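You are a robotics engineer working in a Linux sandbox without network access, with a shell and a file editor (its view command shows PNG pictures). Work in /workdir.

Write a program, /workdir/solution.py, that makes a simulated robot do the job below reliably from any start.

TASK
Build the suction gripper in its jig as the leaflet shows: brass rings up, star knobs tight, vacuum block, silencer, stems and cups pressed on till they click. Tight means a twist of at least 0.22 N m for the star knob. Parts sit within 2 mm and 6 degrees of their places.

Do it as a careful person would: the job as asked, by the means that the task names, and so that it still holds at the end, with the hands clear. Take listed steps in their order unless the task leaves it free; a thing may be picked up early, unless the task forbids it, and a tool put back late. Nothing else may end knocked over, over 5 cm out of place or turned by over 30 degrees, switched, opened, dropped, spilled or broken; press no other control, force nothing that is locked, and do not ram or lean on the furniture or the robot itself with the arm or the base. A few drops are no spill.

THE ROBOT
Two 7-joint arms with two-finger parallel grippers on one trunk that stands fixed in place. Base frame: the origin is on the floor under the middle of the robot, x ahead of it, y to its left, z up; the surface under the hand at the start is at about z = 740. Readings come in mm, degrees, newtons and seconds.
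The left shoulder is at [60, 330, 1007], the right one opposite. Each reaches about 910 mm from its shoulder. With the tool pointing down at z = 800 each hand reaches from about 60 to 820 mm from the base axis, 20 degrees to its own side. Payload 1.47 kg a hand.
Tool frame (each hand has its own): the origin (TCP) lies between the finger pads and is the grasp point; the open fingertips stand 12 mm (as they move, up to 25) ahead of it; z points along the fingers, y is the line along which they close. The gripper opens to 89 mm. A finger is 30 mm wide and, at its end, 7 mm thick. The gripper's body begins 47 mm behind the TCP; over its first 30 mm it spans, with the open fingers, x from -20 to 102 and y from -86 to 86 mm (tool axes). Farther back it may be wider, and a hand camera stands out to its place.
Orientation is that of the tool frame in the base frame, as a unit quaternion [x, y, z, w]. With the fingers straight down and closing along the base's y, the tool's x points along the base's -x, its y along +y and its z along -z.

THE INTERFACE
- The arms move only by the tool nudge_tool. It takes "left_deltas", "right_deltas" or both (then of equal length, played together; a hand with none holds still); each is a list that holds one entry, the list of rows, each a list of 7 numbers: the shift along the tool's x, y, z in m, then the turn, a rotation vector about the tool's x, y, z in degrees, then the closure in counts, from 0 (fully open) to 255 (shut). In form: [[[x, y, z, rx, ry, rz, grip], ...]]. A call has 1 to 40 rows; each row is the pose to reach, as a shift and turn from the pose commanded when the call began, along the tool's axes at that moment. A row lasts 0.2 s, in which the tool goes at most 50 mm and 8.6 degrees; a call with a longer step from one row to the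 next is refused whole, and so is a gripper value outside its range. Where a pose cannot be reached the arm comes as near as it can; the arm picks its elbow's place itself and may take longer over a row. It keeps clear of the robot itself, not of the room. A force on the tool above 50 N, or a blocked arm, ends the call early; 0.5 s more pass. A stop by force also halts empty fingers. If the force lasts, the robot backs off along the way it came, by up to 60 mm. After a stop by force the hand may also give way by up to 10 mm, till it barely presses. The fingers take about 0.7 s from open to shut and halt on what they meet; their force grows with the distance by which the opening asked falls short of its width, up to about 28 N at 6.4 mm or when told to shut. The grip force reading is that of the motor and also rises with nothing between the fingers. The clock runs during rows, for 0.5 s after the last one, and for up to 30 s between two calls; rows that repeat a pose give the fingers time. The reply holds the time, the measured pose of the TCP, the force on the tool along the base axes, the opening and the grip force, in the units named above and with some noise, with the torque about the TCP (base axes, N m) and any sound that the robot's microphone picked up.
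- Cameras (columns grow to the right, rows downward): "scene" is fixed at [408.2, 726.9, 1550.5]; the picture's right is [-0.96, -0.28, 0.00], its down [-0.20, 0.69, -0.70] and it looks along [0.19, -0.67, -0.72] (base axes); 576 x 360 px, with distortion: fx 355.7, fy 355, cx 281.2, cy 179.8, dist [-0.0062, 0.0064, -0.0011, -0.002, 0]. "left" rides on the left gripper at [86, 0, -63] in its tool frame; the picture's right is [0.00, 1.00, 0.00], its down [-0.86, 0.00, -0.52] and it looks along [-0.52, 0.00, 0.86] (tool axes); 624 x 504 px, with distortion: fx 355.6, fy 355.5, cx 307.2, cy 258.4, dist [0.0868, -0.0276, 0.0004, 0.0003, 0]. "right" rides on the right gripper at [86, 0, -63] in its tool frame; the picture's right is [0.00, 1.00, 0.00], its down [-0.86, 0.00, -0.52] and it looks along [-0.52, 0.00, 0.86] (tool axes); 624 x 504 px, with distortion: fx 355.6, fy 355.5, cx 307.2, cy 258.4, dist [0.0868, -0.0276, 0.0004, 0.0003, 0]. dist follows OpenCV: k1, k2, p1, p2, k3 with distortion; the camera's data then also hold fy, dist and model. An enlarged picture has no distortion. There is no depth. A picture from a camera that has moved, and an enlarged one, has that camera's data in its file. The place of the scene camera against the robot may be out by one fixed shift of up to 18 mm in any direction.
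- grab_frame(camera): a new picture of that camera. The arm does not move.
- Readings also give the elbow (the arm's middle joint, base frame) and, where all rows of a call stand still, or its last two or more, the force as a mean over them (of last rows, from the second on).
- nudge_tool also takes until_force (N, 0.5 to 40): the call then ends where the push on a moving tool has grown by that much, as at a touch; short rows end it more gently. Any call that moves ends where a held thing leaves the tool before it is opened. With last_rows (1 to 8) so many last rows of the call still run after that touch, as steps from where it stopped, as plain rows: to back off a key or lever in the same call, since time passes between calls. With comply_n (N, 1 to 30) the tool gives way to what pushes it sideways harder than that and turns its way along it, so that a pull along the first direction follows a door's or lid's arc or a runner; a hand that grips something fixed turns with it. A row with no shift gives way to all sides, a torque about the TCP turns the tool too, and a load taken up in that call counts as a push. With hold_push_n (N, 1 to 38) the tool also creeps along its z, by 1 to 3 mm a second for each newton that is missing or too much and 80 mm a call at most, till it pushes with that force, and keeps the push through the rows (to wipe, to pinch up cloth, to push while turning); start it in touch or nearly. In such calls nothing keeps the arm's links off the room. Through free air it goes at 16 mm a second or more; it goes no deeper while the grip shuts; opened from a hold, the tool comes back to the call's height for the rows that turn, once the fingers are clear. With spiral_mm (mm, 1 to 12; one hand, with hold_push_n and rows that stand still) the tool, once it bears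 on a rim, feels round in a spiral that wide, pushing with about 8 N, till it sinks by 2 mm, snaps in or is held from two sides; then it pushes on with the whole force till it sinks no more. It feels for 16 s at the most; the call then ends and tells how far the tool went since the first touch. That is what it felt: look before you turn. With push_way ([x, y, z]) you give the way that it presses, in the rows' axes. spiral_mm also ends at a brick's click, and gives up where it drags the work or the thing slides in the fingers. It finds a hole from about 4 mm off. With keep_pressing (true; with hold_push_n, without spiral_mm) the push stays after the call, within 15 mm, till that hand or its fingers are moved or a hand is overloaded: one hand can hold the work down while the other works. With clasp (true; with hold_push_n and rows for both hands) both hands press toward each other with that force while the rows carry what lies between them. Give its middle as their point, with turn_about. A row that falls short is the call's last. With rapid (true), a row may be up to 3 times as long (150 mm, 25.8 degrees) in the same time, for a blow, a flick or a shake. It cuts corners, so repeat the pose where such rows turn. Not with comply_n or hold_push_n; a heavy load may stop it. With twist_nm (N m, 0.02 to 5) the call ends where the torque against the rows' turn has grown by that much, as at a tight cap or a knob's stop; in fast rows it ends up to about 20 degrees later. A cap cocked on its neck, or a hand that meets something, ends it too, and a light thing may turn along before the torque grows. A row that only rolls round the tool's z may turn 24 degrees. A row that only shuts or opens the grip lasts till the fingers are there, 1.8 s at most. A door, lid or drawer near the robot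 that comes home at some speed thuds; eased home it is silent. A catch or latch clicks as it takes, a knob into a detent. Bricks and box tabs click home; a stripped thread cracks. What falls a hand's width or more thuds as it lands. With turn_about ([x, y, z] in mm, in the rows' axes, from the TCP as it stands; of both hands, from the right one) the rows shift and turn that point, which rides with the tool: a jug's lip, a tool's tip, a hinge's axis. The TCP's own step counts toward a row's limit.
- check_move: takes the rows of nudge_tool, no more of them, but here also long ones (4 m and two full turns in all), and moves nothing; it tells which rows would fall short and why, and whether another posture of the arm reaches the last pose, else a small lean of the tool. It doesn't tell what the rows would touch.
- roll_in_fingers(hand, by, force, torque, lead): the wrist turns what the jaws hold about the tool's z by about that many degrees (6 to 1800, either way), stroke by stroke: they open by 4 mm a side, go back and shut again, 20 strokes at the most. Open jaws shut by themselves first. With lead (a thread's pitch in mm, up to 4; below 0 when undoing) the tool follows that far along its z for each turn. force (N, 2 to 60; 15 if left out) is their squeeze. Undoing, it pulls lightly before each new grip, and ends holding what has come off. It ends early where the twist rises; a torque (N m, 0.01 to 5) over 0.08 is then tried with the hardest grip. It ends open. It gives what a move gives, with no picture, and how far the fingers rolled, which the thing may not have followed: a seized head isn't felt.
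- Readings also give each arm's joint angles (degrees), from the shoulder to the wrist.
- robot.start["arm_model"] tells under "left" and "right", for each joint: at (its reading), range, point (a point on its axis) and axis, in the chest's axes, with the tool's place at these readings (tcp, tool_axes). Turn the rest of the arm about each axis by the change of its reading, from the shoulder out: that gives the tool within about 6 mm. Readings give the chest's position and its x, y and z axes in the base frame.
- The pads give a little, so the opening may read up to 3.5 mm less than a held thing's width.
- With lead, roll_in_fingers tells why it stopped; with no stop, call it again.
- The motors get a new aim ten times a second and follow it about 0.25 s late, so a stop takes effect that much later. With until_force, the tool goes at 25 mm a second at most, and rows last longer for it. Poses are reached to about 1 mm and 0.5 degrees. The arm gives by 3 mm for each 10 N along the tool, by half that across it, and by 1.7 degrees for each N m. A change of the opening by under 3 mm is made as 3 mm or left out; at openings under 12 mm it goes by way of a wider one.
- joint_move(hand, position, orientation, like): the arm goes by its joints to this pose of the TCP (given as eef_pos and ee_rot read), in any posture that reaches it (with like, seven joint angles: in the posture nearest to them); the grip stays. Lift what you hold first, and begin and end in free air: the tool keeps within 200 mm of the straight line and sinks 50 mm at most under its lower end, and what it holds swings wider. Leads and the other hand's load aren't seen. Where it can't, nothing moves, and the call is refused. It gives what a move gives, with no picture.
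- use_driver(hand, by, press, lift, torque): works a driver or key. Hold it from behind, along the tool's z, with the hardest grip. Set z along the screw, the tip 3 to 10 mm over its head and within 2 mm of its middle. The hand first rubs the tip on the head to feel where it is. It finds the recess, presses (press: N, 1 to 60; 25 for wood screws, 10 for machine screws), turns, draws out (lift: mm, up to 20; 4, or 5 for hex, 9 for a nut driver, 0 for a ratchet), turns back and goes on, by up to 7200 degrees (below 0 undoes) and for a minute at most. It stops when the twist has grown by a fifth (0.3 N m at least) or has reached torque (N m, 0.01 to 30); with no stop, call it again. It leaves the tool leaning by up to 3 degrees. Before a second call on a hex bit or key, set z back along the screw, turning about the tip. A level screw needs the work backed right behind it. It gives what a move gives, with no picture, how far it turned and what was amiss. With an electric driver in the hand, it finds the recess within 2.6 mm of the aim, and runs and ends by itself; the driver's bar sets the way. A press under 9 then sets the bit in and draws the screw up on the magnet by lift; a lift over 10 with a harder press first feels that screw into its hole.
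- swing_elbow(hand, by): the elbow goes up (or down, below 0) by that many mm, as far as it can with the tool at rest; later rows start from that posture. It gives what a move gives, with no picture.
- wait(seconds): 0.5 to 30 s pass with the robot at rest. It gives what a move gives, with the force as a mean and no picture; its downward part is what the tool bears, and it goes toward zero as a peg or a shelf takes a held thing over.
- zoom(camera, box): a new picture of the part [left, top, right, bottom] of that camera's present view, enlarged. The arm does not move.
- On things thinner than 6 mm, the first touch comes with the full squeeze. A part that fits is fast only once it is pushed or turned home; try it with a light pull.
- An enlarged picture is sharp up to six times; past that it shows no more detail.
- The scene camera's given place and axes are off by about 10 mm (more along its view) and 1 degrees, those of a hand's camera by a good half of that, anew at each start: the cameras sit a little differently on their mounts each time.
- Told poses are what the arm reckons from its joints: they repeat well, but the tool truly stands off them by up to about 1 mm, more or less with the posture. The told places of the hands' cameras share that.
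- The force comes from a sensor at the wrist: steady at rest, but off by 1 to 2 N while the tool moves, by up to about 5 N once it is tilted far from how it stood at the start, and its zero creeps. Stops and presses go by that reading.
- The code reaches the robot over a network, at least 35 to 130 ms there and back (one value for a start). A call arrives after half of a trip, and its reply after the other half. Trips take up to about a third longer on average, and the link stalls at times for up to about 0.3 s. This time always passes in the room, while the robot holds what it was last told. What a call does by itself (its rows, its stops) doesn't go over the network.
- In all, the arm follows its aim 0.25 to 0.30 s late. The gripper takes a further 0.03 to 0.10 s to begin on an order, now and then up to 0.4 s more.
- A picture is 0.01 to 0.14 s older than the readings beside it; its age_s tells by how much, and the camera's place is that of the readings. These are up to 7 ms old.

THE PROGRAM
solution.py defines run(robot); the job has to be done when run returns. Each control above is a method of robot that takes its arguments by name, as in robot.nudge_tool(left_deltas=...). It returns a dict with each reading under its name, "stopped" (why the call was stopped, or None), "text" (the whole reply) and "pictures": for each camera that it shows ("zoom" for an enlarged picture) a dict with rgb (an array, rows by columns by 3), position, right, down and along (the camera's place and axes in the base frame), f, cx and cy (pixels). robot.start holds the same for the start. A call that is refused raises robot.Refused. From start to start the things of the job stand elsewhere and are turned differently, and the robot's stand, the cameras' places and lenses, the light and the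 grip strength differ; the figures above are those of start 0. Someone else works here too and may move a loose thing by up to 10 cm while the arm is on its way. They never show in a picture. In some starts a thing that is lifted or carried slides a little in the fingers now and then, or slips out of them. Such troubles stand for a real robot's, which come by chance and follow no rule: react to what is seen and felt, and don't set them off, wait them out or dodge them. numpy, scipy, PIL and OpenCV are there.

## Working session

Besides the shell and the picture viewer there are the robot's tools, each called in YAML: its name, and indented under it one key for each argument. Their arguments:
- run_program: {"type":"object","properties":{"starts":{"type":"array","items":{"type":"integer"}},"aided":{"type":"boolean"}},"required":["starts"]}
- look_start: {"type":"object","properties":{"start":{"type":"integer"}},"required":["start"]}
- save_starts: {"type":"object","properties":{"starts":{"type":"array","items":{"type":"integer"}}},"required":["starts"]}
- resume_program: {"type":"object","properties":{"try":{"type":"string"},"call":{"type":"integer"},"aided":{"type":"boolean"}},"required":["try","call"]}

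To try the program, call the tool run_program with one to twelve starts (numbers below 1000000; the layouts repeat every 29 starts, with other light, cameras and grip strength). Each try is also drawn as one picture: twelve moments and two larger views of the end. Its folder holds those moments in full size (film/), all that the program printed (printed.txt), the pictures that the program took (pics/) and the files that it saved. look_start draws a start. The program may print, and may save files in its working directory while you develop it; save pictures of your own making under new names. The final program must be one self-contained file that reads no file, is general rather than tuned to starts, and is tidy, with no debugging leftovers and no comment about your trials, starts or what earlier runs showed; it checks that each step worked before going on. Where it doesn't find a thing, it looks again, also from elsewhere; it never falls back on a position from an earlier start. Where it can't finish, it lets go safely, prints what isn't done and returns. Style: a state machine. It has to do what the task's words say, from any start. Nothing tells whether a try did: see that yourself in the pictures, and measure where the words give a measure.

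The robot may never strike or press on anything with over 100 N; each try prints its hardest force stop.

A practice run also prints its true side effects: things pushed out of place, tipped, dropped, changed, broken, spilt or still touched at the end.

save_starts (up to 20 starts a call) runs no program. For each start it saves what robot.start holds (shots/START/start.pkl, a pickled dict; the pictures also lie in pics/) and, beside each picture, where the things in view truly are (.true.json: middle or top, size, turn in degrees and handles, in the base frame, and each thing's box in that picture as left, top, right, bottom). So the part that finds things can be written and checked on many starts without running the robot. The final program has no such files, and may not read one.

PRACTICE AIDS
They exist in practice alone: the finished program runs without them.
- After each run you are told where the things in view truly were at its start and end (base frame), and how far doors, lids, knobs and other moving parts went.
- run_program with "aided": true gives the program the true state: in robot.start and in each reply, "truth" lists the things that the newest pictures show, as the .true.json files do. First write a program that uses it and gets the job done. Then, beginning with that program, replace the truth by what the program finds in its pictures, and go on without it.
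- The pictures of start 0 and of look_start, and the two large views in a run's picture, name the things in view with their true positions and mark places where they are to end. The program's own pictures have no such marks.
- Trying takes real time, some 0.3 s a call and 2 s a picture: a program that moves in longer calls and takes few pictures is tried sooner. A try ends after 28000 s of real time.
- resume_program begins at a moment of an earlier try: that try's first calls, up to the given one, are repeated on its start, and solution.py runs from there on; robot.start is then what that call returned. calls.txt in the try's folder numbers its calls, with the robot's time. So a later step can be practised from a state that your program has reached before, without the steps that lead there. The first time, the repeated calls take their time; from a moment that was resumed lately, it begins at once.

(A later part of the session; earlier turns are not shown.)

```bash
cd /workdir && cat src/g_task.py
```

```text
# ------------------------------------------------------------------ the job

HOVER = 22.0
PROBES = [[(0, 0, 0), *ring] for ring in ([], circle(0, 0, 0, 1.4, 1.4)[0], circle(0, 0, 0, 2.7, 1.4)[0])]
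PRESS_LIMIT = 42.0
TIGHT, THREAD_PITCH = 0.3, 1.25
MOST_SETBACKS, MOST_SEARCHES, MOST_STATES = 40, 5, 400


class State(Enum):
    SURVEY = auto()
    CHOOSE = auto()
    SEARCH = auto()
    PICK = auto()
    HAND_OVER = auto()
    SET_DOWN = auto()
    INSERT = auto()
    INSPECT = auto()
    FASTEN = auto()
    REVIEW = auto()
    RECOVER = auto()
    FINISH = auto()


def overhead(x, y):
    """The tool pose that has the camera looking straight down on a point of the bench."""
    return pointing((x, y, TABLE + 410), -UP, -Y) @ inv(MOUNT)


def misfit(pose, place, kind):
    """How far a part is from a place: sideways and upward in mm, and its lean and its turn in degrees."""
    offset = pose[:3, 3] - place[:3, 3]
    spin = abs(wrap(heading(pose[:, 0]) - heading(place[:, 0]), 180)) if kind.keyed else 0.0
    return np.hypot(*offset[:2]), offset[2], angle_between(pose[:3, 2], place[:3, 2]), spin


class Builder:
    """The state machine; the method named after a state does its work and returns the next state."""

    def __init__(self, robot):
        self.robot = robot
        self.hands = [Hand(robot, side) for side in ('right', 'left')]
        self.bench = Bench()
        self.planner = Planner(self.bench, self.hands)
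        self.hand = self.hands[0]
        self.seat = self.carry = self.touch = self.outlook = self.lost_at = self.trouble = None
        self.setbacks = self.vain_searches = 0

    def run(self):
        state = State.SURVEY
        for _ in range(MOST_STATES):
            if state is State.FINISH:
                break
            try:
                state = getattr(self, state.name.lower())()
            except (Setback, self.robot.Refused) as trouble:
                self.trouble, self.setbacks = trouble, self.setbacks + 1
                state = State.RECOVER if self.setbacks < MOST_SETBACKS else State.FINISH
        self.finish()

    # -------------------------------------------------------------- getting about

    def travel(self, hand, pose, swivel=0.0):
        """Bring the hand to a pose in free air, with the other one out of its way."""
        for other in self.hands:
            if other is not hand and not other.parked:
                self.park(other)
        self.hand, hand.parked = hand, False
        self.drive(hand, pose, swivel)

    def park(self, hand):
        self.drive(hand, overhead(380, 560 * np.sign(SHOULDER[hand.side][1])), 0.0)
        hand.parked = True

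    def drive(self, hand, pose, swivel):
        goal = solve_arm(hand.side, pose, swivel)[0][0]
        if np.abs(goal - hand.joints).max() < 25 and np.linalg.norm(vector(inv(hand.aim) @ pose)) < 8:
            return
        legs, refusals = self.planner.route(hand, goal), 0
        while legs:
            if hand.jump(pose if len(legs) == 1 else arm_frames(hand.side, legs[0])[0], legs[0]):
                legs.pop(0)
            elif hand.stopped or refusals == 3:
                raise Setback('the arm did not get through')
            else:
                refusals += 1
                legs.insert(0, (hand.joints + legs[0]) / 2)

    def register(self, views, hiders=()):
        """Tie the pictures to the jig; gives the move from the bench's frame to the one that the arm now tells."""
        bench = self.bench
        drift = fit([bench.jig, *bench.built], views[:1], (1.5, 1.5, 1.5, 0.25, 0.25, 0.25), 3.0, [*hiders, *bench.loose])
        for view in views:
            view.rebase(inv(drift))
        hiders = [Thing(t.kind, inv(drift) @ t.pose) for t in hiders]
        if bench.built:
            move = fit(bench.built, views, (1.0, 1.0, 0.001, 0.001, 0.001, 0.4), 2.5, [bench.jig, *hiders])
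            for part in bench.built:
                part.pose = move @ part.pose
        return drift

    # -------------------------------------------------------------- finding things

    def find_jig(self):
        views = [hand.first_view for hand in self.hands]
        for point in ((550, 0), (550, -200), (450, 200), None):
            found = [jig for view in views for jig in search(JIG, UPRIGHT, [view], [], lambda p: p[:, 0] > 200, tries=2)]
            jig = max(found, key=lambda t: t.quality, default=None)
            if jig and jig.quality > 0.3:
                return jig
            if point:
                self.travel(self.hand, overhead(*point))
                views = [self.hand.look()]
        raise Setback('the jig is not to be seen')

    def survey(self):
        """Calibrate both cameras on the jig, and map the bench from above."""
        bench, wide, overheads = self.bench, [], []
        bench.jig, places = self.find_jig(), []
        middle = bench.jig.pose[:3, 3]
        for hand in self.hands:
            outward, side = unit((middle - SHOULDER[hand.side]) * [1, 1, 0]), np.sign(SHOULDER[hand.side][1])
            way, views = unit(0.27 * outward - UP), []
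            for roll in (-135, -45, 45, 135):
                self.travel(hand, pointing(middle - 245 * way, way, outward) @ turn(z=roll))
                views.append(hand.look())
            for y in middle[1] + side * np.array([10, 225, 435]):
                self.travel(hand, overhead(middle[0] + 10, y))
                views.append(hand.look())
                overheads += [views[-1], *(hand.zoom(views[-1], (middle[0] + x, y, TABLE), 320) for x in (-100, 130))]
            hand.camera.correction = np.eye(4)
            places.append(calibrate(hand.camera, views[:5], bench.jig))
            if places[-1].quality < 0.6:
                raise Setback('the camera could not be calibrated on the jig')
            wide += views
        bench.jig.pose = places[0].pose @ small(vector(inv(places[0].pose) @ places[1].pose) / 2)
        bench.map_out(wide)
        bench.find(overheads)
        return State.SEARCH

    def search(self):
        """Look for the missing parts: around the place where one was lost, and then all over the bench."""
        bench = self.bench
        start = bench.jig.centre if self.lost_at is None else self.lost_at
        points = grid(np.linspace(bench.mat[0, 0] + 100, bench.mat[1, 0] + 40, 3), np.linspace(*bench.mat[:, 1] + (20, -20), 5), [TABLE])
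        points = [start * [1, 1, 0] + TABLE * UP] * 2 + sorted(points, key=lambda p: np.linalg.norm(p - start))
        used = []
        for i, point in enumerate(points):
            if not any(map(bench.missing, PARTS)):
                break
            stop, hand = self.planner.viewpoint(point, 360, used if i < 2 or self.vain_searches else ())
            if stop:
                self.travel(hand, stop.pose, stop.swivel)
                views = hand.study(point, 300)
                used = [-views[0].pose[:3, 2]]
                bench.confirm(views[1:], point, 200)
                for kind in filter(bench.missing, PARTS):
                    self.follow_up(hand, views, kind)
        self.lost_at = None
        return State.CHOOSE

    def follow_up(self, hand, views, kind):
        """Enlarge the places where the pictures may show a missing part, and take in those that do."""
        bench, checked = self.bench, []
        for suspect in bench.suspects(kind, views, 4):
            point, radius = suspect.centre, kind.shape.radius
            if len(checked) < 4 and bench.is_new(suspect) and all(np.linalg.norm(point - p) > radius for p in checked):
                checked.append(point)
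                close = hand.zoom(views[0], point, 2 * radius + 30)
                best = max([locate(suspect, [close], bench.things()), *bench.suspects(kind, [close], 1)], key=lambda t: t.quality)
                if best.quality > CERTAIN and bench.is_new(best):
                    bench.loose.append(best)

    def choose(self):
        """Take up the next step of the leaflet."""
        bench = self.bench
        self.seat = seat = next((seat for seat in bench.seats if not seat.done), None)
        if seat is None:
            return State.REVIEW
        if seat.part:
            return State.INSPECT
        if self.vain_searches > MOST_SEARCHES:
            return State.FINISH
        if not any(part.kind is seat.kind for part in bench.loose):
            self.vain_searches += 1
            return State.SEARCH
        self.carry = (seat.kind is ARM and self.planner.clearing()) or self.planner.next_carry(seat)
        if self.carry:
            return State.PICK
        self.lost_at = next(part.centre for part in bench.loose if part.kind is seat.kind)
        bench.loose = [part for part in bench.loose if part.kind is not seat.kind]
        self.vain_searches += 1
        return State.SEARCH

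    # -------------------------------------------------------------- carrying

    def pick(self):
        """Look at the part from close by, take it and lift it."""
        bench, hand, part, take = self.bench, self.carry.hand, self.carry.part, self.carry.take
        self.touch, self.lost_at = take.pose, part.centre
        self.travel(hand, take.before, take.swivel)
        hand.move_fingers(take.opening)
        bench.confirm(hand.study(part.centre, 2 * part.shape.radius + 40), part.centre, 90)
        if part not in bench.loose:
            return State.SEARCH
        move = part.pose @ inv(take.target)
        pose = move @ take.pose
        if np.linalg.norm(vector(inv(take.pose) @ pose)) > 8 or not self.planner.still_free(take, pose, part):
            return State.CHOOSE
        bench.loose.remove(part)
        self.grasp(hand, take, pose, part)
        self.lost_at = None
        hand.step(*(take.after - take.pose)[:3, 3], speed=80)
        return State.INSERT if self.carry.seat else State.HAND_OVER if self.carry.sequel else State.SET_DOWN

    @staticmethod
    def grasp(hand, take, pose, part):
        """Go in along the fingers to the pose, and close them on the part."""
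        hand.glide(pose @ shift(z=-55), 100)
        hand.glide(pose, 25, until_force=7)
        if np.linalg.norm(hand.pose[:3, 3] - pose[:3, 3]) > 4.5:
            raise Setback('the fingers met something on their way to the part')
        hand.move_fingers(part.kind.grip_opening)
        if not take.width - 3.5 < hand.opening < take.width + 2.5:
            raise Setback('the fingers did not close on the part as they should')
        slack = vector(inv(hand.pose) @ pose)
        hand.held = Held(part.kind, shift(slack[0], 0, slack[2]) @ inv(pose) @ part.pose, part.kind.grip_opening + 1.2)

    def hand_over(self):
        """Hold the part up, and let the other hand take it."""
        giver, offer, taker, catch = self.hand, self.carry.leave, self.carry.sequel.hand, self.carry.sequel.take
        self.touch, kind = offer.pose, giver.held.kind
        self.travel(giver, offer.pose, offer.swivel)
        taker.parked = False
        self.drive(taker, catch.before, catch.swivel)
        taker.move_fingers(catch.opening)
        self.regard_held(giver, giver.study(apply(offer.target, kind.shape.centre), 2 * kind.shape.radius))
        part = Thing(kind, giver.pose @ giver.held.offset)
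        try:
            self.grasp(taker, catch, part.pose @ inv(catch.target) @ catch.pose, part)
        except Setback:
            taker.move_fingers(catch.opening)
            taker.glide(catch.before)
            raise
        self.hand, self.carry, giver.held = taker, self.carry.sequel, None
        giver.move_fingers(offer.opening)
        giver.glide(offer.after, 100)
        return State.INSERT

    def regard_held(self, hand, views):
        """Measure how the part now sits between the fingers."""
        held, tool = hand.held, views[0].tool
        squash = np.diag([1, min(1, hand.opening / CUP.pinches[0].width) if held.kind is CUP else 1, 1, 1])
        part = Thing(held.kind, tool @ squash @ held.offset)
        seen = in_fingers(part, views)
        if seen.quality < 0.35:
            raise Setback('the part does not sit in the fingers as it should')
        held.offset = inv(tool) @ seen.pose @ inv(part.pose) @ tool @ held.offset

    def tool_for(self, hand, place):
        """The tool pose nearest to the present one that has the held part at a place, or an equal one."""
        now = hand.aim @ hand.held.offset
        spin = vector(inv(place) @ now)[5]
        return place @ turn(z=180 * round(spin / 180) if hand.held.kind.keyed else spin) @ inv(hand.held.offset)

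    def let_go(self, hand, opening):
        hand.held = None
        hand.move_fingers(opening)
        hand.step(z=LIFT, speed=100)

    def set_down(self):
        """Lay the held part on a free spot."""
        hand, leave = self.hand, self.carry.leave
        self.touch, kind = leave.pose, hand.held.kind
        self.travel(hand, leave.before, leave.swivel)
        hand.glide(raised(leave.pose, 15), 100)
        hand.glide(raised(leave.pose, -9), 15, until_force=3)
        self.let_go(hand, leave.opening)
        self.bench.loose.append(landed(kind, leave.target))
        return State.CHOOSE

    def line_up(self, hand, seat):
        """The tool pose that brings the held part into its seat, from a look at both."""
        bench, kind = self.bench, seat.kind
        part = Thing(kind, hand.pose @ hand.held.offset)
        mouth = bench.place_of(seat)[:3, 3] + kind.entry * UP
        views = hand.study((mouth + part.centre) / 2, 2 * min(kind.shape.radius, 60) + 45)
        self.regard_held(hand, views)
        drift = self.register(views, [Thing(kind, hand.pose @ hand.held.offset)])
        if not bench.verify(views[0], (BEAM, ARM), [Thing(kind, views[0].tool @ hand.held.offset)]):
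            raise Setback('a part has left its seat')
        if seat.parent:
            parent, lean = seat.parent.part, 1.5 if seat.parent.kind is STEM else 0.001
            hiders = [Thing(kind, views[0].tool @ hand.held.offset), *bench.things(parent)]
            parent.pose = fit([parent], views, (0.7, 0.7, 0.001, lean, lean, 0.3), 1.5, hiders) @ parent.pose
        return self.tool_for(hand, drift @ raised(bench.place_of(seat), kind.proud))

    def insert(self):
        """Lower the held part into its seat, by eye and then by feel, and let it go."""
        hand, seat, leave = self.hand, self.seat, self.carry.leave
        self.touch, goal, depth = leave.pose, leave.pose, seat.kind.entry - seat.kind.proud
        self.travel(hand, leave.before, leave.swivel)
        hand.clicked = False
        for probes in PROBES:
            for _ in range(3):
                hand.glide(raised(goal, depth + HOVER), 80)
                goal, before = self.line_up(hand, seat), goal
                if np.linalg.norm(vector(inv(before) @ goal)) < 4:
                    break
            if any(self.sinks_in(hand, shift(*probe) @ goal, depth) for probe in probes):
                seat.part = Thing(seat.kind, raised(self.bench.place_of(seat), seat.kind.proud))
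                seat.fastened = hand.clicked or not seat.kind.proud
                self.let_go(hand, leave.opening)
                return State.INSPECT
        raise Setback('the part does not go into its seat')

    @staticmethod
    def sinks_in(hand, goal, depth):
        """Lower the held part from `depth` over the goal till it touches; one that stays out is lifted again."""
        hand.glide(raised(goal, depth + 3), 60)
        unloaded = hand.force
        hand.glide(raised(goal, -1.5), 12, until_force=4)
        if 1.7 < (hand.pose - goal)[2, 3] < depth - 3:
            hand.bear_down(unloaded, 8, (hand.pose - goal)[2, 3])
        if (hand.pose - goal)[2, 3] < min(depth / 2 + 0.2, 4):
            return True
        hand.glide(raised(goal, depth + 3), 30)
        return False

    # -------------------------------------------------------------- fastening and checking

    def inspect(self):
        """See from above whether the part stands in its seat."""
        bench, seat = self.bench, self.seat
        part, kind = seat.part, seat.kind
        stop, hand = self.planner.from_above(apply(part.pose, kind.top * UP), kind.work_opening, part)
        if stop is None:
            raise Setback('there is no room over the part')
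        self.travel(hand, stop.before, stop.swivel)
        hand.move_fingers(kind.work_opening)
        views = hand.study(part.centre, 2 * kind.shape.radius + 30)
        seat.part = None
        drift = self.register(views, [part])
        place, others = bench.place_of(seat), bench.things()
        seen = seated(part, views, others)
        if seen.quality < (CERTAIN if kind is STEM else 0.3):
            self.lost_at = part.centre
            return State.SEARCH
        aside, above, lean, spin = misfit(seen.pose, place, kind)
        if aside > 2.5 or above > kind.proud + 4 or lean > 8 or spin > 5:
            bench.loose.append(seen)
            return State.CHOOSE
        seat.part = seen
        self.outlook = stop.before
        self.touch = shift(*apply(drift @ seen.pose, kind.top * UP) - apply(part.pose, kind.top * UP)) @ stop.pose
        seat.done = seat.fastened and above < 2
        return State.CHOOSE if seat.done else State.FASTEN

    def fasten(self):
        """Screw a knob tight, or press a part on till it clicks."""
        hand, seat = self.hand, self.seat
        seat.tries += 1
        if seat.tries > 4:
            return State.FINISH
        seat.fastened = self.screw(hand, self.touch) if seat.kind is KNOB else self.press(hand, self.touch)
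        if seat.fastened:
            seat.part.pose[2, 3] = self.bench.place_of(seat)[2, 3]
        hand.glide(raised(self.touch, 25), 100)
        hand.glide(self.outlook, 100)
        return State.INSPECT

    def screw(self, hand, pose):
        hand.glide(raised(pose, 20), 100)
        if not hand.glide(pose, 25, until_force=7):
            raise Setback('the fingers met something on their way to the knob')
        for _ in range(6):
            hand.read(self.robot.roll_in_fingers(hand=hand.side, by=720, force=30, torque=TIGHT, lead=THREAD_PITCH))
            hand.aim_fingers(hand.opening)
            if 'rose to the torque' in hand.text:
                return True
            height = max(hand.pose[2, 3], pose[2, 3] - KNOB.proud - 1)
            hand.glide(pointing((*pose[:2, 3], height), -UP, hand.pose[:3, 0]))
        return False

    def press(self, hand, pose):
        hand.glide(raised(pose, 5), 80)
        unloaded = hand.force
        hand.glide(raised(pose, -5), 10, until_force=3)
        hand.bear_down(unloaded, PRESS_LIMIT, 14, self.bench.brace_for(self.seat))
        hand.step(z=8, speed=30)
        return hand.clicked

    def review(self):
        """Look the finished gripper over; a part that no longer shows in its seat is taken up again."""
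        bench = self.bench
        stop, hand = self.planner.viewpoint(bench.jig.centre + 50 * UP, 330)
        self.travel(hand, stop.pose, stop.swivel)
        views = hand.study(bench.jig.centre + 50 * UP, 240)
        self.register(views)
        return State.FINISH if bench.verify(views[1], PARTS) else State.CHOOSE

    # -------------------------------------------------------------- when something goes wrong

    def recover(self):
        """Get the hand free and empty, and go on from what the cameras then show."""
        hand, bench = self.hand, self.bench
        if self.touch is not None and not isinstance(self.trouble, Dropped):
            self.planner.failed.append(self.touch)
        self.touch = None
        if isinstance(self.trouble, Dropped) and hand.held:
            self.lost_at, hand.held = apply(hand.pose @ hand.held.offset, hand.held.kind.shape.centre), None
        if not hand.held:
            hand.move_fingers(min(hand.opening + 12, FULL_OPENING))
        if hand.pose[2, 3] < TABLE + 180:
            hand.step(z=40, speed=60)
        if hand.held:
            self.carry = self.planner.unloading(hand)
            return State.SET_DOWN if self.carry else State.FINISH
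        return State.SURVEY if bench.mat is None else State.SEARCH

    def finish(self):
        """Let go safely, draw back and tell what is left undone."""
        for hand in self.hands:
            try:
                if hand.held:
                    hand.glide(shift(z=TABLE + 25 - hand.pose[2, 3]) @ hand.aim, 25, until_force=4)
                    self.let_go(hand, FULL_OPENING)
                self.park(hand)
            except (Setback, self.robot.Refused) as trouble:
                print(f'The {hand.side} hand could not draw back: {trouble}')
        undone = [seat.kind.name for seat in self.bench.seats if not seat.done]
        print('Not done: ' + ', '.join(undone) if undone else 'The suction gripper is built.')


def run(robot):
    Builder(robot).run()
```

```bash
cd /workdir && cat src/f_plan.py
```

```text
# ------------------------------------------------------------------ planning

STANDOFF, LIFT = 70.0, 55.0
ROOMY, LINK_RADIUS, SHOULDER_RADIUS = 7.0, 58.0, 122.0
SWIVELS = np.array([0, 20, -15, 40])
TILTS = (0, -10, 10, -20, 20, -32, 32, -45, 45)
LEANS = ((0, 0), (0, 4), (0, 8), (2, 8), (4, 8))
RISES = ((0, 0, 0), (0, 0, 60), (60, 0, 0), (70, 0, 70), (150, 0, 150), (0, 200, 0), (70, 200, 70), (280, 0, 280),
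         (150, 200, 150), (70, 350, 70), (280, 300, 280))
TRUNK = Thing(Kind('trunk', Shape([(-150, 125, -400, 400, 0, 330, 0)], grain=25.0)), shift(z=TABLE))


@dataclass(eq=False)
class Stop:
    """A tool pose at which the fingers go between `opening` and `width`, on a part `span` wide at `target`.

    The tool comes from `before` and goes on to `after`, with the elbow at `swivel` and at least `least` of room.
    """
    cost: float
    pose: np.ndarray
    before: np.ndarray
    after: np.ndarray
    width: float = 0.0
    span: float = 0.0
    target: np.ndarray = None
    opening: float = 0.0
    swivel: float = 0.0
    least: float = 0.0


@dataclass(eq=False)
class Carry:
    """A part's way from where it lies to its seat, or else to a better spot or to the other hand's carry."""
    hand: Hand
    part: Thing
    take: Stop
    leave: Stop
    seat: Seat = None
    sequel: object = None

    @property
    def cost(self):
        return self.take.cost + self.leave.cost


def hand_at(pose, opening):
    return Thing(Kind('hand', gripper_shape(round(opening))), pose)


def gaps(shape, pose, things, limit):
    """The gap between a shape at a pose and each thing that is near it, up to the limit."""
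    points, back = apply(pose, shape.skin), inv(pose)
    low, high = points.min(0) - limit, points.max(0) + limit
    for thing in things:
        if np.linalg.norm(np.clip(thing.centre, low, high) - thing.centre) < thing.shape.radius:
            theirs, ours = apply(thing.pose, thing.shape.skin), apply(inv(thing.pose), points)
            theirs = apply(back, theirs[within(theirs, low, high)])
            ours = ours[within(ours, thing.shape.bounds[0] - limit, thing.shape.bounds[1] + limit)]
            yield min(shape.distance(theirs).min(initial=limit), thing.shape.distance(ours).min(initial=limit))


def crowding(shape, pose, things, least):
    """What it costs that things are close to a shape at a pose; infinite if one is closer than `least`."""
    cost = 0.0
    for gap in gaps(shape, pose, things, ROOMY):
        if gap < least:
            return np.inf
        cost += (ROOMY - gap) ** 2 / 20
    return cost


def headroom(shape, pose):
    return apply(pose, shape.skin)[:, 2].min() - TABLE


def landed(kind, pose):
    """A part as it lies once it is let go at a pose."""
    return Thing(kind, raised(pose, -headroom(kind.shape, pose)))


def link_gap(side, joints, things):
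    """The least gap between the forearm and the bench, the things on it or the other arm's shoulder."""
    _, elbow, wrist = arm_frames(side, joints)
    points = np.vstack([elbow, spaced(elbow, wrist, 50), wrist])
    near = [t for t in things if t is not TRUNK and np.linalg.norm(points - t.centre, axis=1).min() < t.shape.radius + 90]
    distances = [t.shape.distance(apply(inv(t.pose), points)).min() for t in near]
    shoulder = np.hypot(*(wrist - SHOULDER[side] * [1, -1, 1])[:2]) - SHOULDER_RADIUS
    return min([points[:, 2].min() - TABLE, shoulder, *distances]) - LINK_RADIUS


def reach(side, paths):
    """For each path of tool poses: the best swivel of the elbow, and what the strain costs (infinite: out of reach)."""
    costs = []
    for swivel in SWIVELS:
        joints, room = solve_arm(side, paths, swivel)
        room = room.reshape(paths.shape[:2]).min(1)
        smooth = np.abs(np.diff(joints.reshape(*paths.shape[:2], 7), axis=1)).max((1, 2), initial=0) < 50
        costs.append(np.where((room > 3) & smooth, np.maximum(20 - room, 0) / 10 + abs(swivel) / 100, np.inf))
    return SWIVELS[np.argmin(costs, axis=0)], np.min(costs, axis=0)


def pinches(part):
    """All the ways to set the fingers on a part."""
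    axes_of, standing = part.pose[:3, :3], abs(part.pose[2, 2]) > 0.9
    for pinch in part.kind.pinches:
        centre = apply(part.pose, pinch.centre)
        if pinch.axis is not None:
            axes = [axes_of @ pinch.axis]
        elif standing:
            axes = [axes_of @ apply(turn(z=a), Y) for a in range(0, 180, 15)]
        else:
            axes = [unit(np.cross(UP, axes_of[:, 2]))]
        width = min(pinch.width, part.kind.grip_opening + 4) if part.kind.grip_opening else pinch.width
        dip = abs(axes[0][2]) * (width / 2 + 7)
        floor = max(centre[2] - pinch.depth - 6 * (not standing), TABLE + 1.5 + dip)
        for axis, sign, tilt in itertools.product([a for a in axes if abs(a[2]) < 0.3], SIDES, TILTS):
            pose = pointing(centre, axis * axis[2] - UP, np.cross(UP, sign * axis)) @ turn(y=tilt)
            for offset in (0, -6, 6, -12, 12):
                inset = (centre[2] + offset * pose[2, 0] - 15 * abs(pose[2, 0]) - floor) / -pose[2, 2]
                if inset + pinch.face > 3:
                    tool = pose @ shift(offset, 0, inset - fingertip(width))
                    cost = pinch.cost + abs(tilt) / 20 + abs(offset) / 15 + max(0, 6 - inset - pinch.face) / 3
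                    yield Stop(cost, tool, tool @ shift(z=-STANDOFF), raised(tool, LIFT), width, pinch.width, part.pose)


def lifted(side, joints, height):
    """The posture near the given one that holds the tool higher."""
    if not height:
        return joints
    goal = raised(arm_frames(side, joints)[0], height)
    low, high = JOINT_LOW + [3, 3, 3, 41, 3, 3, 3], JOINT_HIGH - 3

    def errors(angles):
        return np.r_[vector(inv(goal) @ arm_frames(side, angles)[0]) * [1, 1, 1, 2, 2, 2], 0.3 * (angles - joints)]

    return least_squares(errors, np.clip(joints, low + 0.1, high - 0.1), bounds=(low, high), xtol=1e-3).x


def best_of(options):
    """The cheapest (stop, hand); a parked hand counts as dearer."""
    return min(options, key=lambda option: option[0].cost + 0.6 * option[1].parked if option[0] else np.inf)


class Planner:
    """Chooses grasps, places and ways that the arms can reach without meeting anything."""

    def __init__(self, bench, hands):
        self.bench, self.hands = bench, hands
        self.failed = []

    def workable(self, hand, stops, things, check):
        """The stops that are in reach and pass the check, the cheapest first; check(stop) is the cost of its room."""
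        if not stops:
            return
        swivels, strains = reach(hand.side, np.array([(s.before, s.pose, s.after) for s in stops]))
        poses = np.array([stop.pose for stop in stops])
        for pose in self.failed:
            strains += 2.0 * (np.abs((poses - pose)[:, :3] * [60, 60, 60, 1]).max((1, 2)) < 20)
        queue = sorted((stop.cost + strain, i, None) for i, (stop, strain) in enumerate(zip(stops, strains)) if strain < np.inf)
        while queue:
            cost, i, checked = heapq.heappop(queue)
            if checked:
                yield replace(checked, cost=cost)
                continue
            stop = replace(stops[i], swivel=swivels[i])
            cost += check(stop)
            if cost < np.inf and link_gap(hand.side, solve_arm(hand.side, stop.pose, stop.swivel)[0][0], things) > 0:
                heapq.heappush(queue, (cost, i, stop))

    @staticmethod
    def finger_room(stop, part, things, least):
        """The cost of the room for the open and the shut fingers; sets how far they open."""
        shut = gripper_shape(round(stop.width))
        cost = crowding(shut, stop.pose, things, least) / 2 if headroom(shut, stop.pose) > 0.8 else np.inf
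        if cost == np.inf:
            return cost
        options = []
        for spare, extra in ((12, 0.0), (6, 0.8)):
            fingers = gripper_shape(round(stop.span + spare))
            if crowding(fingers, stop.pose, [part], 0.3) < np.inf:
                options.append((crowding(fingers, stop.pose, things, least) / 2 + extra, stop.span + spare))
                if options[-1][0] < 0.8:
                    break
        extra, stop.opening = min(options, default=(np.inf, 0))
        return cost + extra

    def takes(self, hand, part, things, least=1.0):
        """The workable ways for this hand to take the part."""
        def check(stop):
            cost = self.finger_room(stop, part, things, least)
            fingers, offset = gripper_shape(round(stop.opening)), inv(stop.pose) @ part.pose
            if cost == np.inf or any(crowding(fingers, stop.pose @ shift(z=-d), things, least) == np.inf for d in (30, STANDOFF)):
                return np.inf
            for after in (stop.after, stop.before):
                way = [shift(*(after - stop.pose)[:3, 3] * k) @ stop.pose for k in (0.3, 0.6, 1)]
                if all(crowding(fingers, p, things, least - 1) + crowding(part.shape, p @ offset, things, -1.5) < np.inf for p in way):
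                    stop.after, stop.least = after, least
                    return cost
            return np.inf

        return self.workable(hand, list(pinches(part)), things, check)

    def still_free(self, take, pose, part):
        """Whether the fingers have room at a grasp that has been moved to the pose."""
        fingers, things = gripper_shape(round(take.opening)), self.bench.things(part)
        return min(gaps(fingers, pose, things, 1.0), default=1.0) >= take.least - 0.7

    def leaves(self, hand, kind, take, targets, things, seated):
        """The workable ways to leave a part, held as in `take`, at one of the (cost, pose) targets."""
        def check(stop):
            part = Thing(kind, stop.target)
            cost = self.finger_room(stop, part, things, 0.3)
            fingers = gripper_shape(round(stop.opening))
            if cost == np.inf or any(crowding(fingers, raised(stop.pose, h), things, 0.3) == np.inf for h in (15, 40)):
                return np.inf
            return cost + (0 if seated else crowding(kind.shape, stop.target, things, 5.0))

        grip = inv(take.target) @ take.pose
        spins = [turn(z=a) for a in range(0, 360, 180 if kind.keyed else 15)]
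        stops = []
        for (cost, target), spin in itertools.product(targets, spins):
            pose = target @ spin @ grip
            if abs(pose[2, 1]) < 0.2 and pose[2, 2] < (0.25 if seated else -0.45):
                above = raised(pose, LIFT + kind.entry * seated)
                stops.append(Stop(cost, pose, above, above, take.width, take.span, target @ spin))
        return self.workable(hand, stops, things, check)

    def direct(self, part, seat, things, bound=np.inf, least=1.0):
        """The cheapest carry that brings the part straight to its seat, if one costs less than the bound."""
        best, target = None, raised(self.bench.place_of(seat), part.kind.proud)
        for hand in self.by_distance(part.centre):
            for count, take in enumerate(self.takes(hand, part, things, least)):
                if take.cost >= bound or (best and count > 12):
                    break
                leave = next(self.leaves(hand, part.kind, take, [(0.0, target)], things, True), None)
                if leave and take.cost + leave.cost < bound:
                    best = Carry(hand, part, take, leave, seat)
                    bound = best.cost - 0.2
        return best

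    def free_spots(self, part, things, near):
        """Ways to lay the part on the mat, or just over it, away from other things and close to a point, as (cost, pose)."""
        bench, kind = self.bench, part.kind
        points = grid(*(np.arange(low, high, 30) for low, high in zip(bench.mat[0] + 60, bench.mat[1] - 30)), [TABLE])
        room = np.min([t.shape.distance(apply(inv(t.pose), points + height * UP))
                       for t in things + bench.future for height in (5, 55)], axis=0)
        costs = np.maximum(min(kind.shape.radius, 60) + 45 - room, 0) / 10 + np.linalg.norm((points - near)[:, :2], axis=1) / 120
        targets = []
        for _ in range(10):
            i = costs.argmin()
            for (rank, rest), drop in itertools.product(enumerate(kind.rests), (0, 6, 12)):
                yaws = range(0, 360, 30) if kind.keyed or abs(rest[2, 2]) < 0.9 else [0]
                pose = resting(rest, kind.shape, TABLE + drop)
                targets += [(costs[i] + rank + drop / 2, shift(*points[i, :2]) @ turn(z=yaw) @ pose) for yaw in yaws]
            costs[np.linalg.norm(points - points[i], axis=1) < 80] = np.inf
        return targets

    def transfer(self, part, things, seat=None, least=1.0, further=False):
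        """A carry that lays the part on a free spot; given a seat, one from where it gets there, by a further one if need be."""
        targets = self.free_spots(part, things, self.bench.place_of(seat)[:3, 3] if seat else part.centre)
        targets = [(cost, pose) for cost, pose in targets if pose[2, 2] > -0.9 or further or seat is None]
        misses = 0
        for hand in self.by_distance(part.centre):
            for take in self.takes(hand, part, things, least):
                while leave := next(self.leaves(hand, part.kind, take, targets, things, False), None):
                    moved = landed(part.kind, leave.target)
                    if seat is None or (self.transfer(moved, things, seat) if further else self.direct(moved, seat, things)):
                        return Carry(hand, part, take, leave)
                    misses += 1
                    if misses == 6:
                        return None
                    targets = [(cost, pose) for cost, pose in targets if abs(pose[2, 2] - moved.pose[2, 2]) > 0.1
                               or np.hypot(*(apply(pose, part.shape.centre) - moved.centre)[:2]) > 10]
        return None

    def handing_over(self, part, seat):
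        """A carry that holds an overturned long part up, so that the other hand can take it the right way round."""
        if part.shape.radius < 60 or part.pose[2, 2] > 0.9:
            return None
        things, place = self.obstacles(part), self.bench.place_of(seat)
        grasps = [replace(grasp, opening=grasp.span + 12) for grasp in pinches(Thing(part.kind, place))]
        for giver, taker in itertools.permutations(self.by_distance(part.centre)):
            pairs = itertools.product(itertools.islice(self.takes(giver, part, things), 80), grasps)
            for take, grasp in sorted(pairs, key=lambda pair: pair[0].cost + pair[1].cost)[:4000]:
                first, second = inv(part.pose) @ take.pose, inv(place) @ grasp.pose
                if abs(first[0, 3] - second[0, 3]) > 50:
                    leave = next(self.leaves(taker, part.kind, grasp, [(0.0, place)], things, True), None)
                    meeting = leave and self.meeting(giver, take, taker, grasp, things)
                    if meeting:
                        return Carry(giver, part, take, meeting[0], sequel=Carry(taker, part, meeting[1], leave, seat))
        return None

    def meeting(self, giver, first, taker, second, things):
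        """Two hands' grasps on one part, moved to where both hands reach them over the bench."""
        def moved(stop, target):
            pose = target @ inv(stop.target) @ stop.pose
            back = pose @ shift(z=-STANDOFF)
            return replace(stop, cost=target[2, 3] / 100, pose=pose, before=back, after=back, target=target)

        def check(stop):
            return crowding(gripper_shape(round(stop.opening)), stop.pose, things, ROOMY)

        one, other = moved(first, UPRIGHT), moved(second, UPRIGHT)
        if crowding(gripper_shape(round(one.opening)), one.pose, [hand_at(other.pose, other.opening)], ROOMY) == np.inf:
            return None
        points = grid([self.bench.mat[0, 0] + 120], (-80, 0, 80), (TABLE + 200, TABLE + 280))
        turns = [turn(*angles) for angles in Rotation.create_group('O').as_rotvec(degrees=True)]
        targets = [shift(*point) @ turn(z=yaw) @ way for point in points for yaw in (0, 45) for way in turns]
        offers = self.workable(giver, [moved(first, target) for target in targets], things, check)
        pairs = [(offer, catch) for offer in offers for catch in self.workable(taker, [moved(second, offer.target)], things, check)]
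        return min(pairs, key=lambda pair: pair[0].cost + pair[1].cost, default=None)

    def unloading(self, hand):
        """A carry that lays down the part that the hand holds."""
        part, things = Thing(hand.held.kind, hand.pose @ hand.held.offset), self.obstacles()
        take = Stop(0.0, hand.pose, hand.pose, hand.pose, hand.opening, hand.opening + 4, part.pose)
        leaves = self.leaves(hand, part.kind, take, self.free_spots(part, things, part.centre), things, False)
        return next((Carry(hand, part, take, leave) for leave in leaves), None)

    def obstacles(self, *without):
        return self.bench.things(*without) + [TRUNK]

    def by_distance(self, point):
        return sorted(self.hands, key=lambda hand: np.linalg.norm(SHOULDER[hand.side] - point))

    def next_carry(self, seat):
        """The carry that brings the seat's filling on: a direct one, a transfer, or one that clears the way."""
        bench = self.bench
        parts = sorted((p for p in bench.loose if p.kind is seat.kind),
                       key=lambda p: np.linalg.norm(p.centre - bench.place_of(seat)[:3, 3]))
        blockers = [other for part in parts for other in bench.loose
                    if other is not part and next(gaps(part.shape, part.pose, [other], 45), 45) < 45]
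        for least in (1.0, -1.5):
            best = None
            for part in parts:
                best = self.direct(part, seat, self.obstacles(part), best.cost - 0.5 if best else np.inf, least) or best
            transfers = (self.transfer(part, self.obstacles(part), seat, least, further)
                         for further in (False, True) for part in parts)
            handings = (self.handing_over(part, seat) for part in parts)
            clearings = (self.transfer(other, self.obstacles(other), None, least) for other in blockers)
            carry = next(filter(None, itertools.chain([best], handings, transfers, clearings)), None)
            if carry:
                return carry
        return None

    def clearing(self):
        """A carry for a part that could no longer be taken once the gripper is built over it."""
        bench, future = self.bench, self.bench.future
        for part in bench.loose:
            things = self.obstacles(part)
            column = apply(part.pose, part.shape.skin) * [1, 1, 0] + (TABLE + 56) * UP
            if part.kind is not ARM and any(t.shape.distance(apply(inv(t.pose), column)).min() < 45 for t in future):
                hand = self.by_distance(part.centre)[0]
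                if next(self.takes(hand, part, things + future), Stop(np.inf, *[None] * 3)).cost > 2.5:
                    carry = self.transfer(part, things)
                    if carry:
                        return carry
        return None

    def from_above(self, point, width, part):
        """The best hand and pose for bringing the fingertips, `width` apart, straight down on a point of a part."""
        things, fingers = self.obstacles(part), gripper_shape(round(width))
        options = []
        for hand in self.hands:
            outward, stops = unit((point - SHOULDER[hand.side]) * [1, 1, 0]), []
            for leans, roll in itertools.product(LEANS, range(0, 360, 15)):
                pose, high = (pointing(point, np.radians(lean) * outward - UP, outward) @ turn(z=roll) @ shift(z=-fingertip(width))
                              for lean in leans)
                stops.append(Stop(leans[0] + leans[1] / 6, pose, raised(high, 42), raised(pose, 8)))
            stop = next(self.workable(hand, stops, things, lambda s: crowding(fingers, s.pose, things, 1.0)), None)
            options.append((stop, hand))
        return best_of(options)

    def viewpoint(self, point, distance, used=()):
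        """The best hand and pose for a picture of a point, from a direction unlike the used ones."""
        things, fingers, stops = self.obstacles(), gripper_shape(89), []
        for slant, azimuth in [(0, 0), *itertools.product((18, 36), range(0, 360, 45))]:
            way = apply(turn(z=azimuth) @ turn(y=slant), UP)
            cost = slant / 30 + sum(3 * max(0, 1 - angle_between(way, other) / 30) for other in used)
            cost += 3 * any(t.hides(point[None], point + distance * way)[0] for t in things)
            for roll in range(0, 360, 45):
                pose = pointing(point + distance * way, -way, apply(turn(z=roll), X)) @ inv(MOUNT)
                stops.append(Stop(cost, pose, pose, pose))

        def check(stop):
            return 0.0 if min(gaps(fingers, stop.pose, things, 40), default=40) > 30 else np.inf

        return best_of([(next(self.workable(hand, stops, things, check), None), hand) for hand in self.hands])

    def route(self, hand, goal):
        """The postures through which the arm gets to the goal posture without meeting anything."""
        things = self.bench.things()
        other = next(h for h in self.hands if h is not hand)
        others = [hand_at(other.pose, other.opening)]
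        if other.held:
            others.append(Thing(other.held.kind, other.pose @ other.held.offset))
        bodies = [(gripper_shape(round(hand.opening)), UPRIGHT)]
        if hand.held:
            bodies.append((hand.held.kind.shape, hand.held.offset))

        def room(joints):
            tool = arm_frames(hand.side, joints)[0]
            placed = [(shape, tool @ offset) for shape, offset in bodies]
            nearest = [min((gap for body in placed for gap in gaps(*body, group, 20)), default=20) for group in (things, others)]
            return np.minimum([link_gap(hand.side, joints, things) + 15, min(headroom(*body) for body in placed) - 10, *nearest], 20)

        def clear(a, b):
            steps = spaced(0, 1, 3 / max(np.abs(b - a).max(), 1))
            return all((room(a + (b - a) * k) > margins).all() for k in steps)

        margins = np.minimum(room(hand.joints), room(goal)) - 4
        for first, middle, last in RISES:
            start, end = lifted(hand.side, hand.joints, first), lifted(hand.side, goal, last)
            vias = [start] * bool(first) + [lifted(hand.side, (start + end) / 2, middle)] * bool(middle) + [end] * bool(last)
            if all(clear(a, b) for a, b in zip([hand.joints, *vias], [*vias, goal])):
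                return [*vias, goal]
        raise Setback('no free way for the arm')
```

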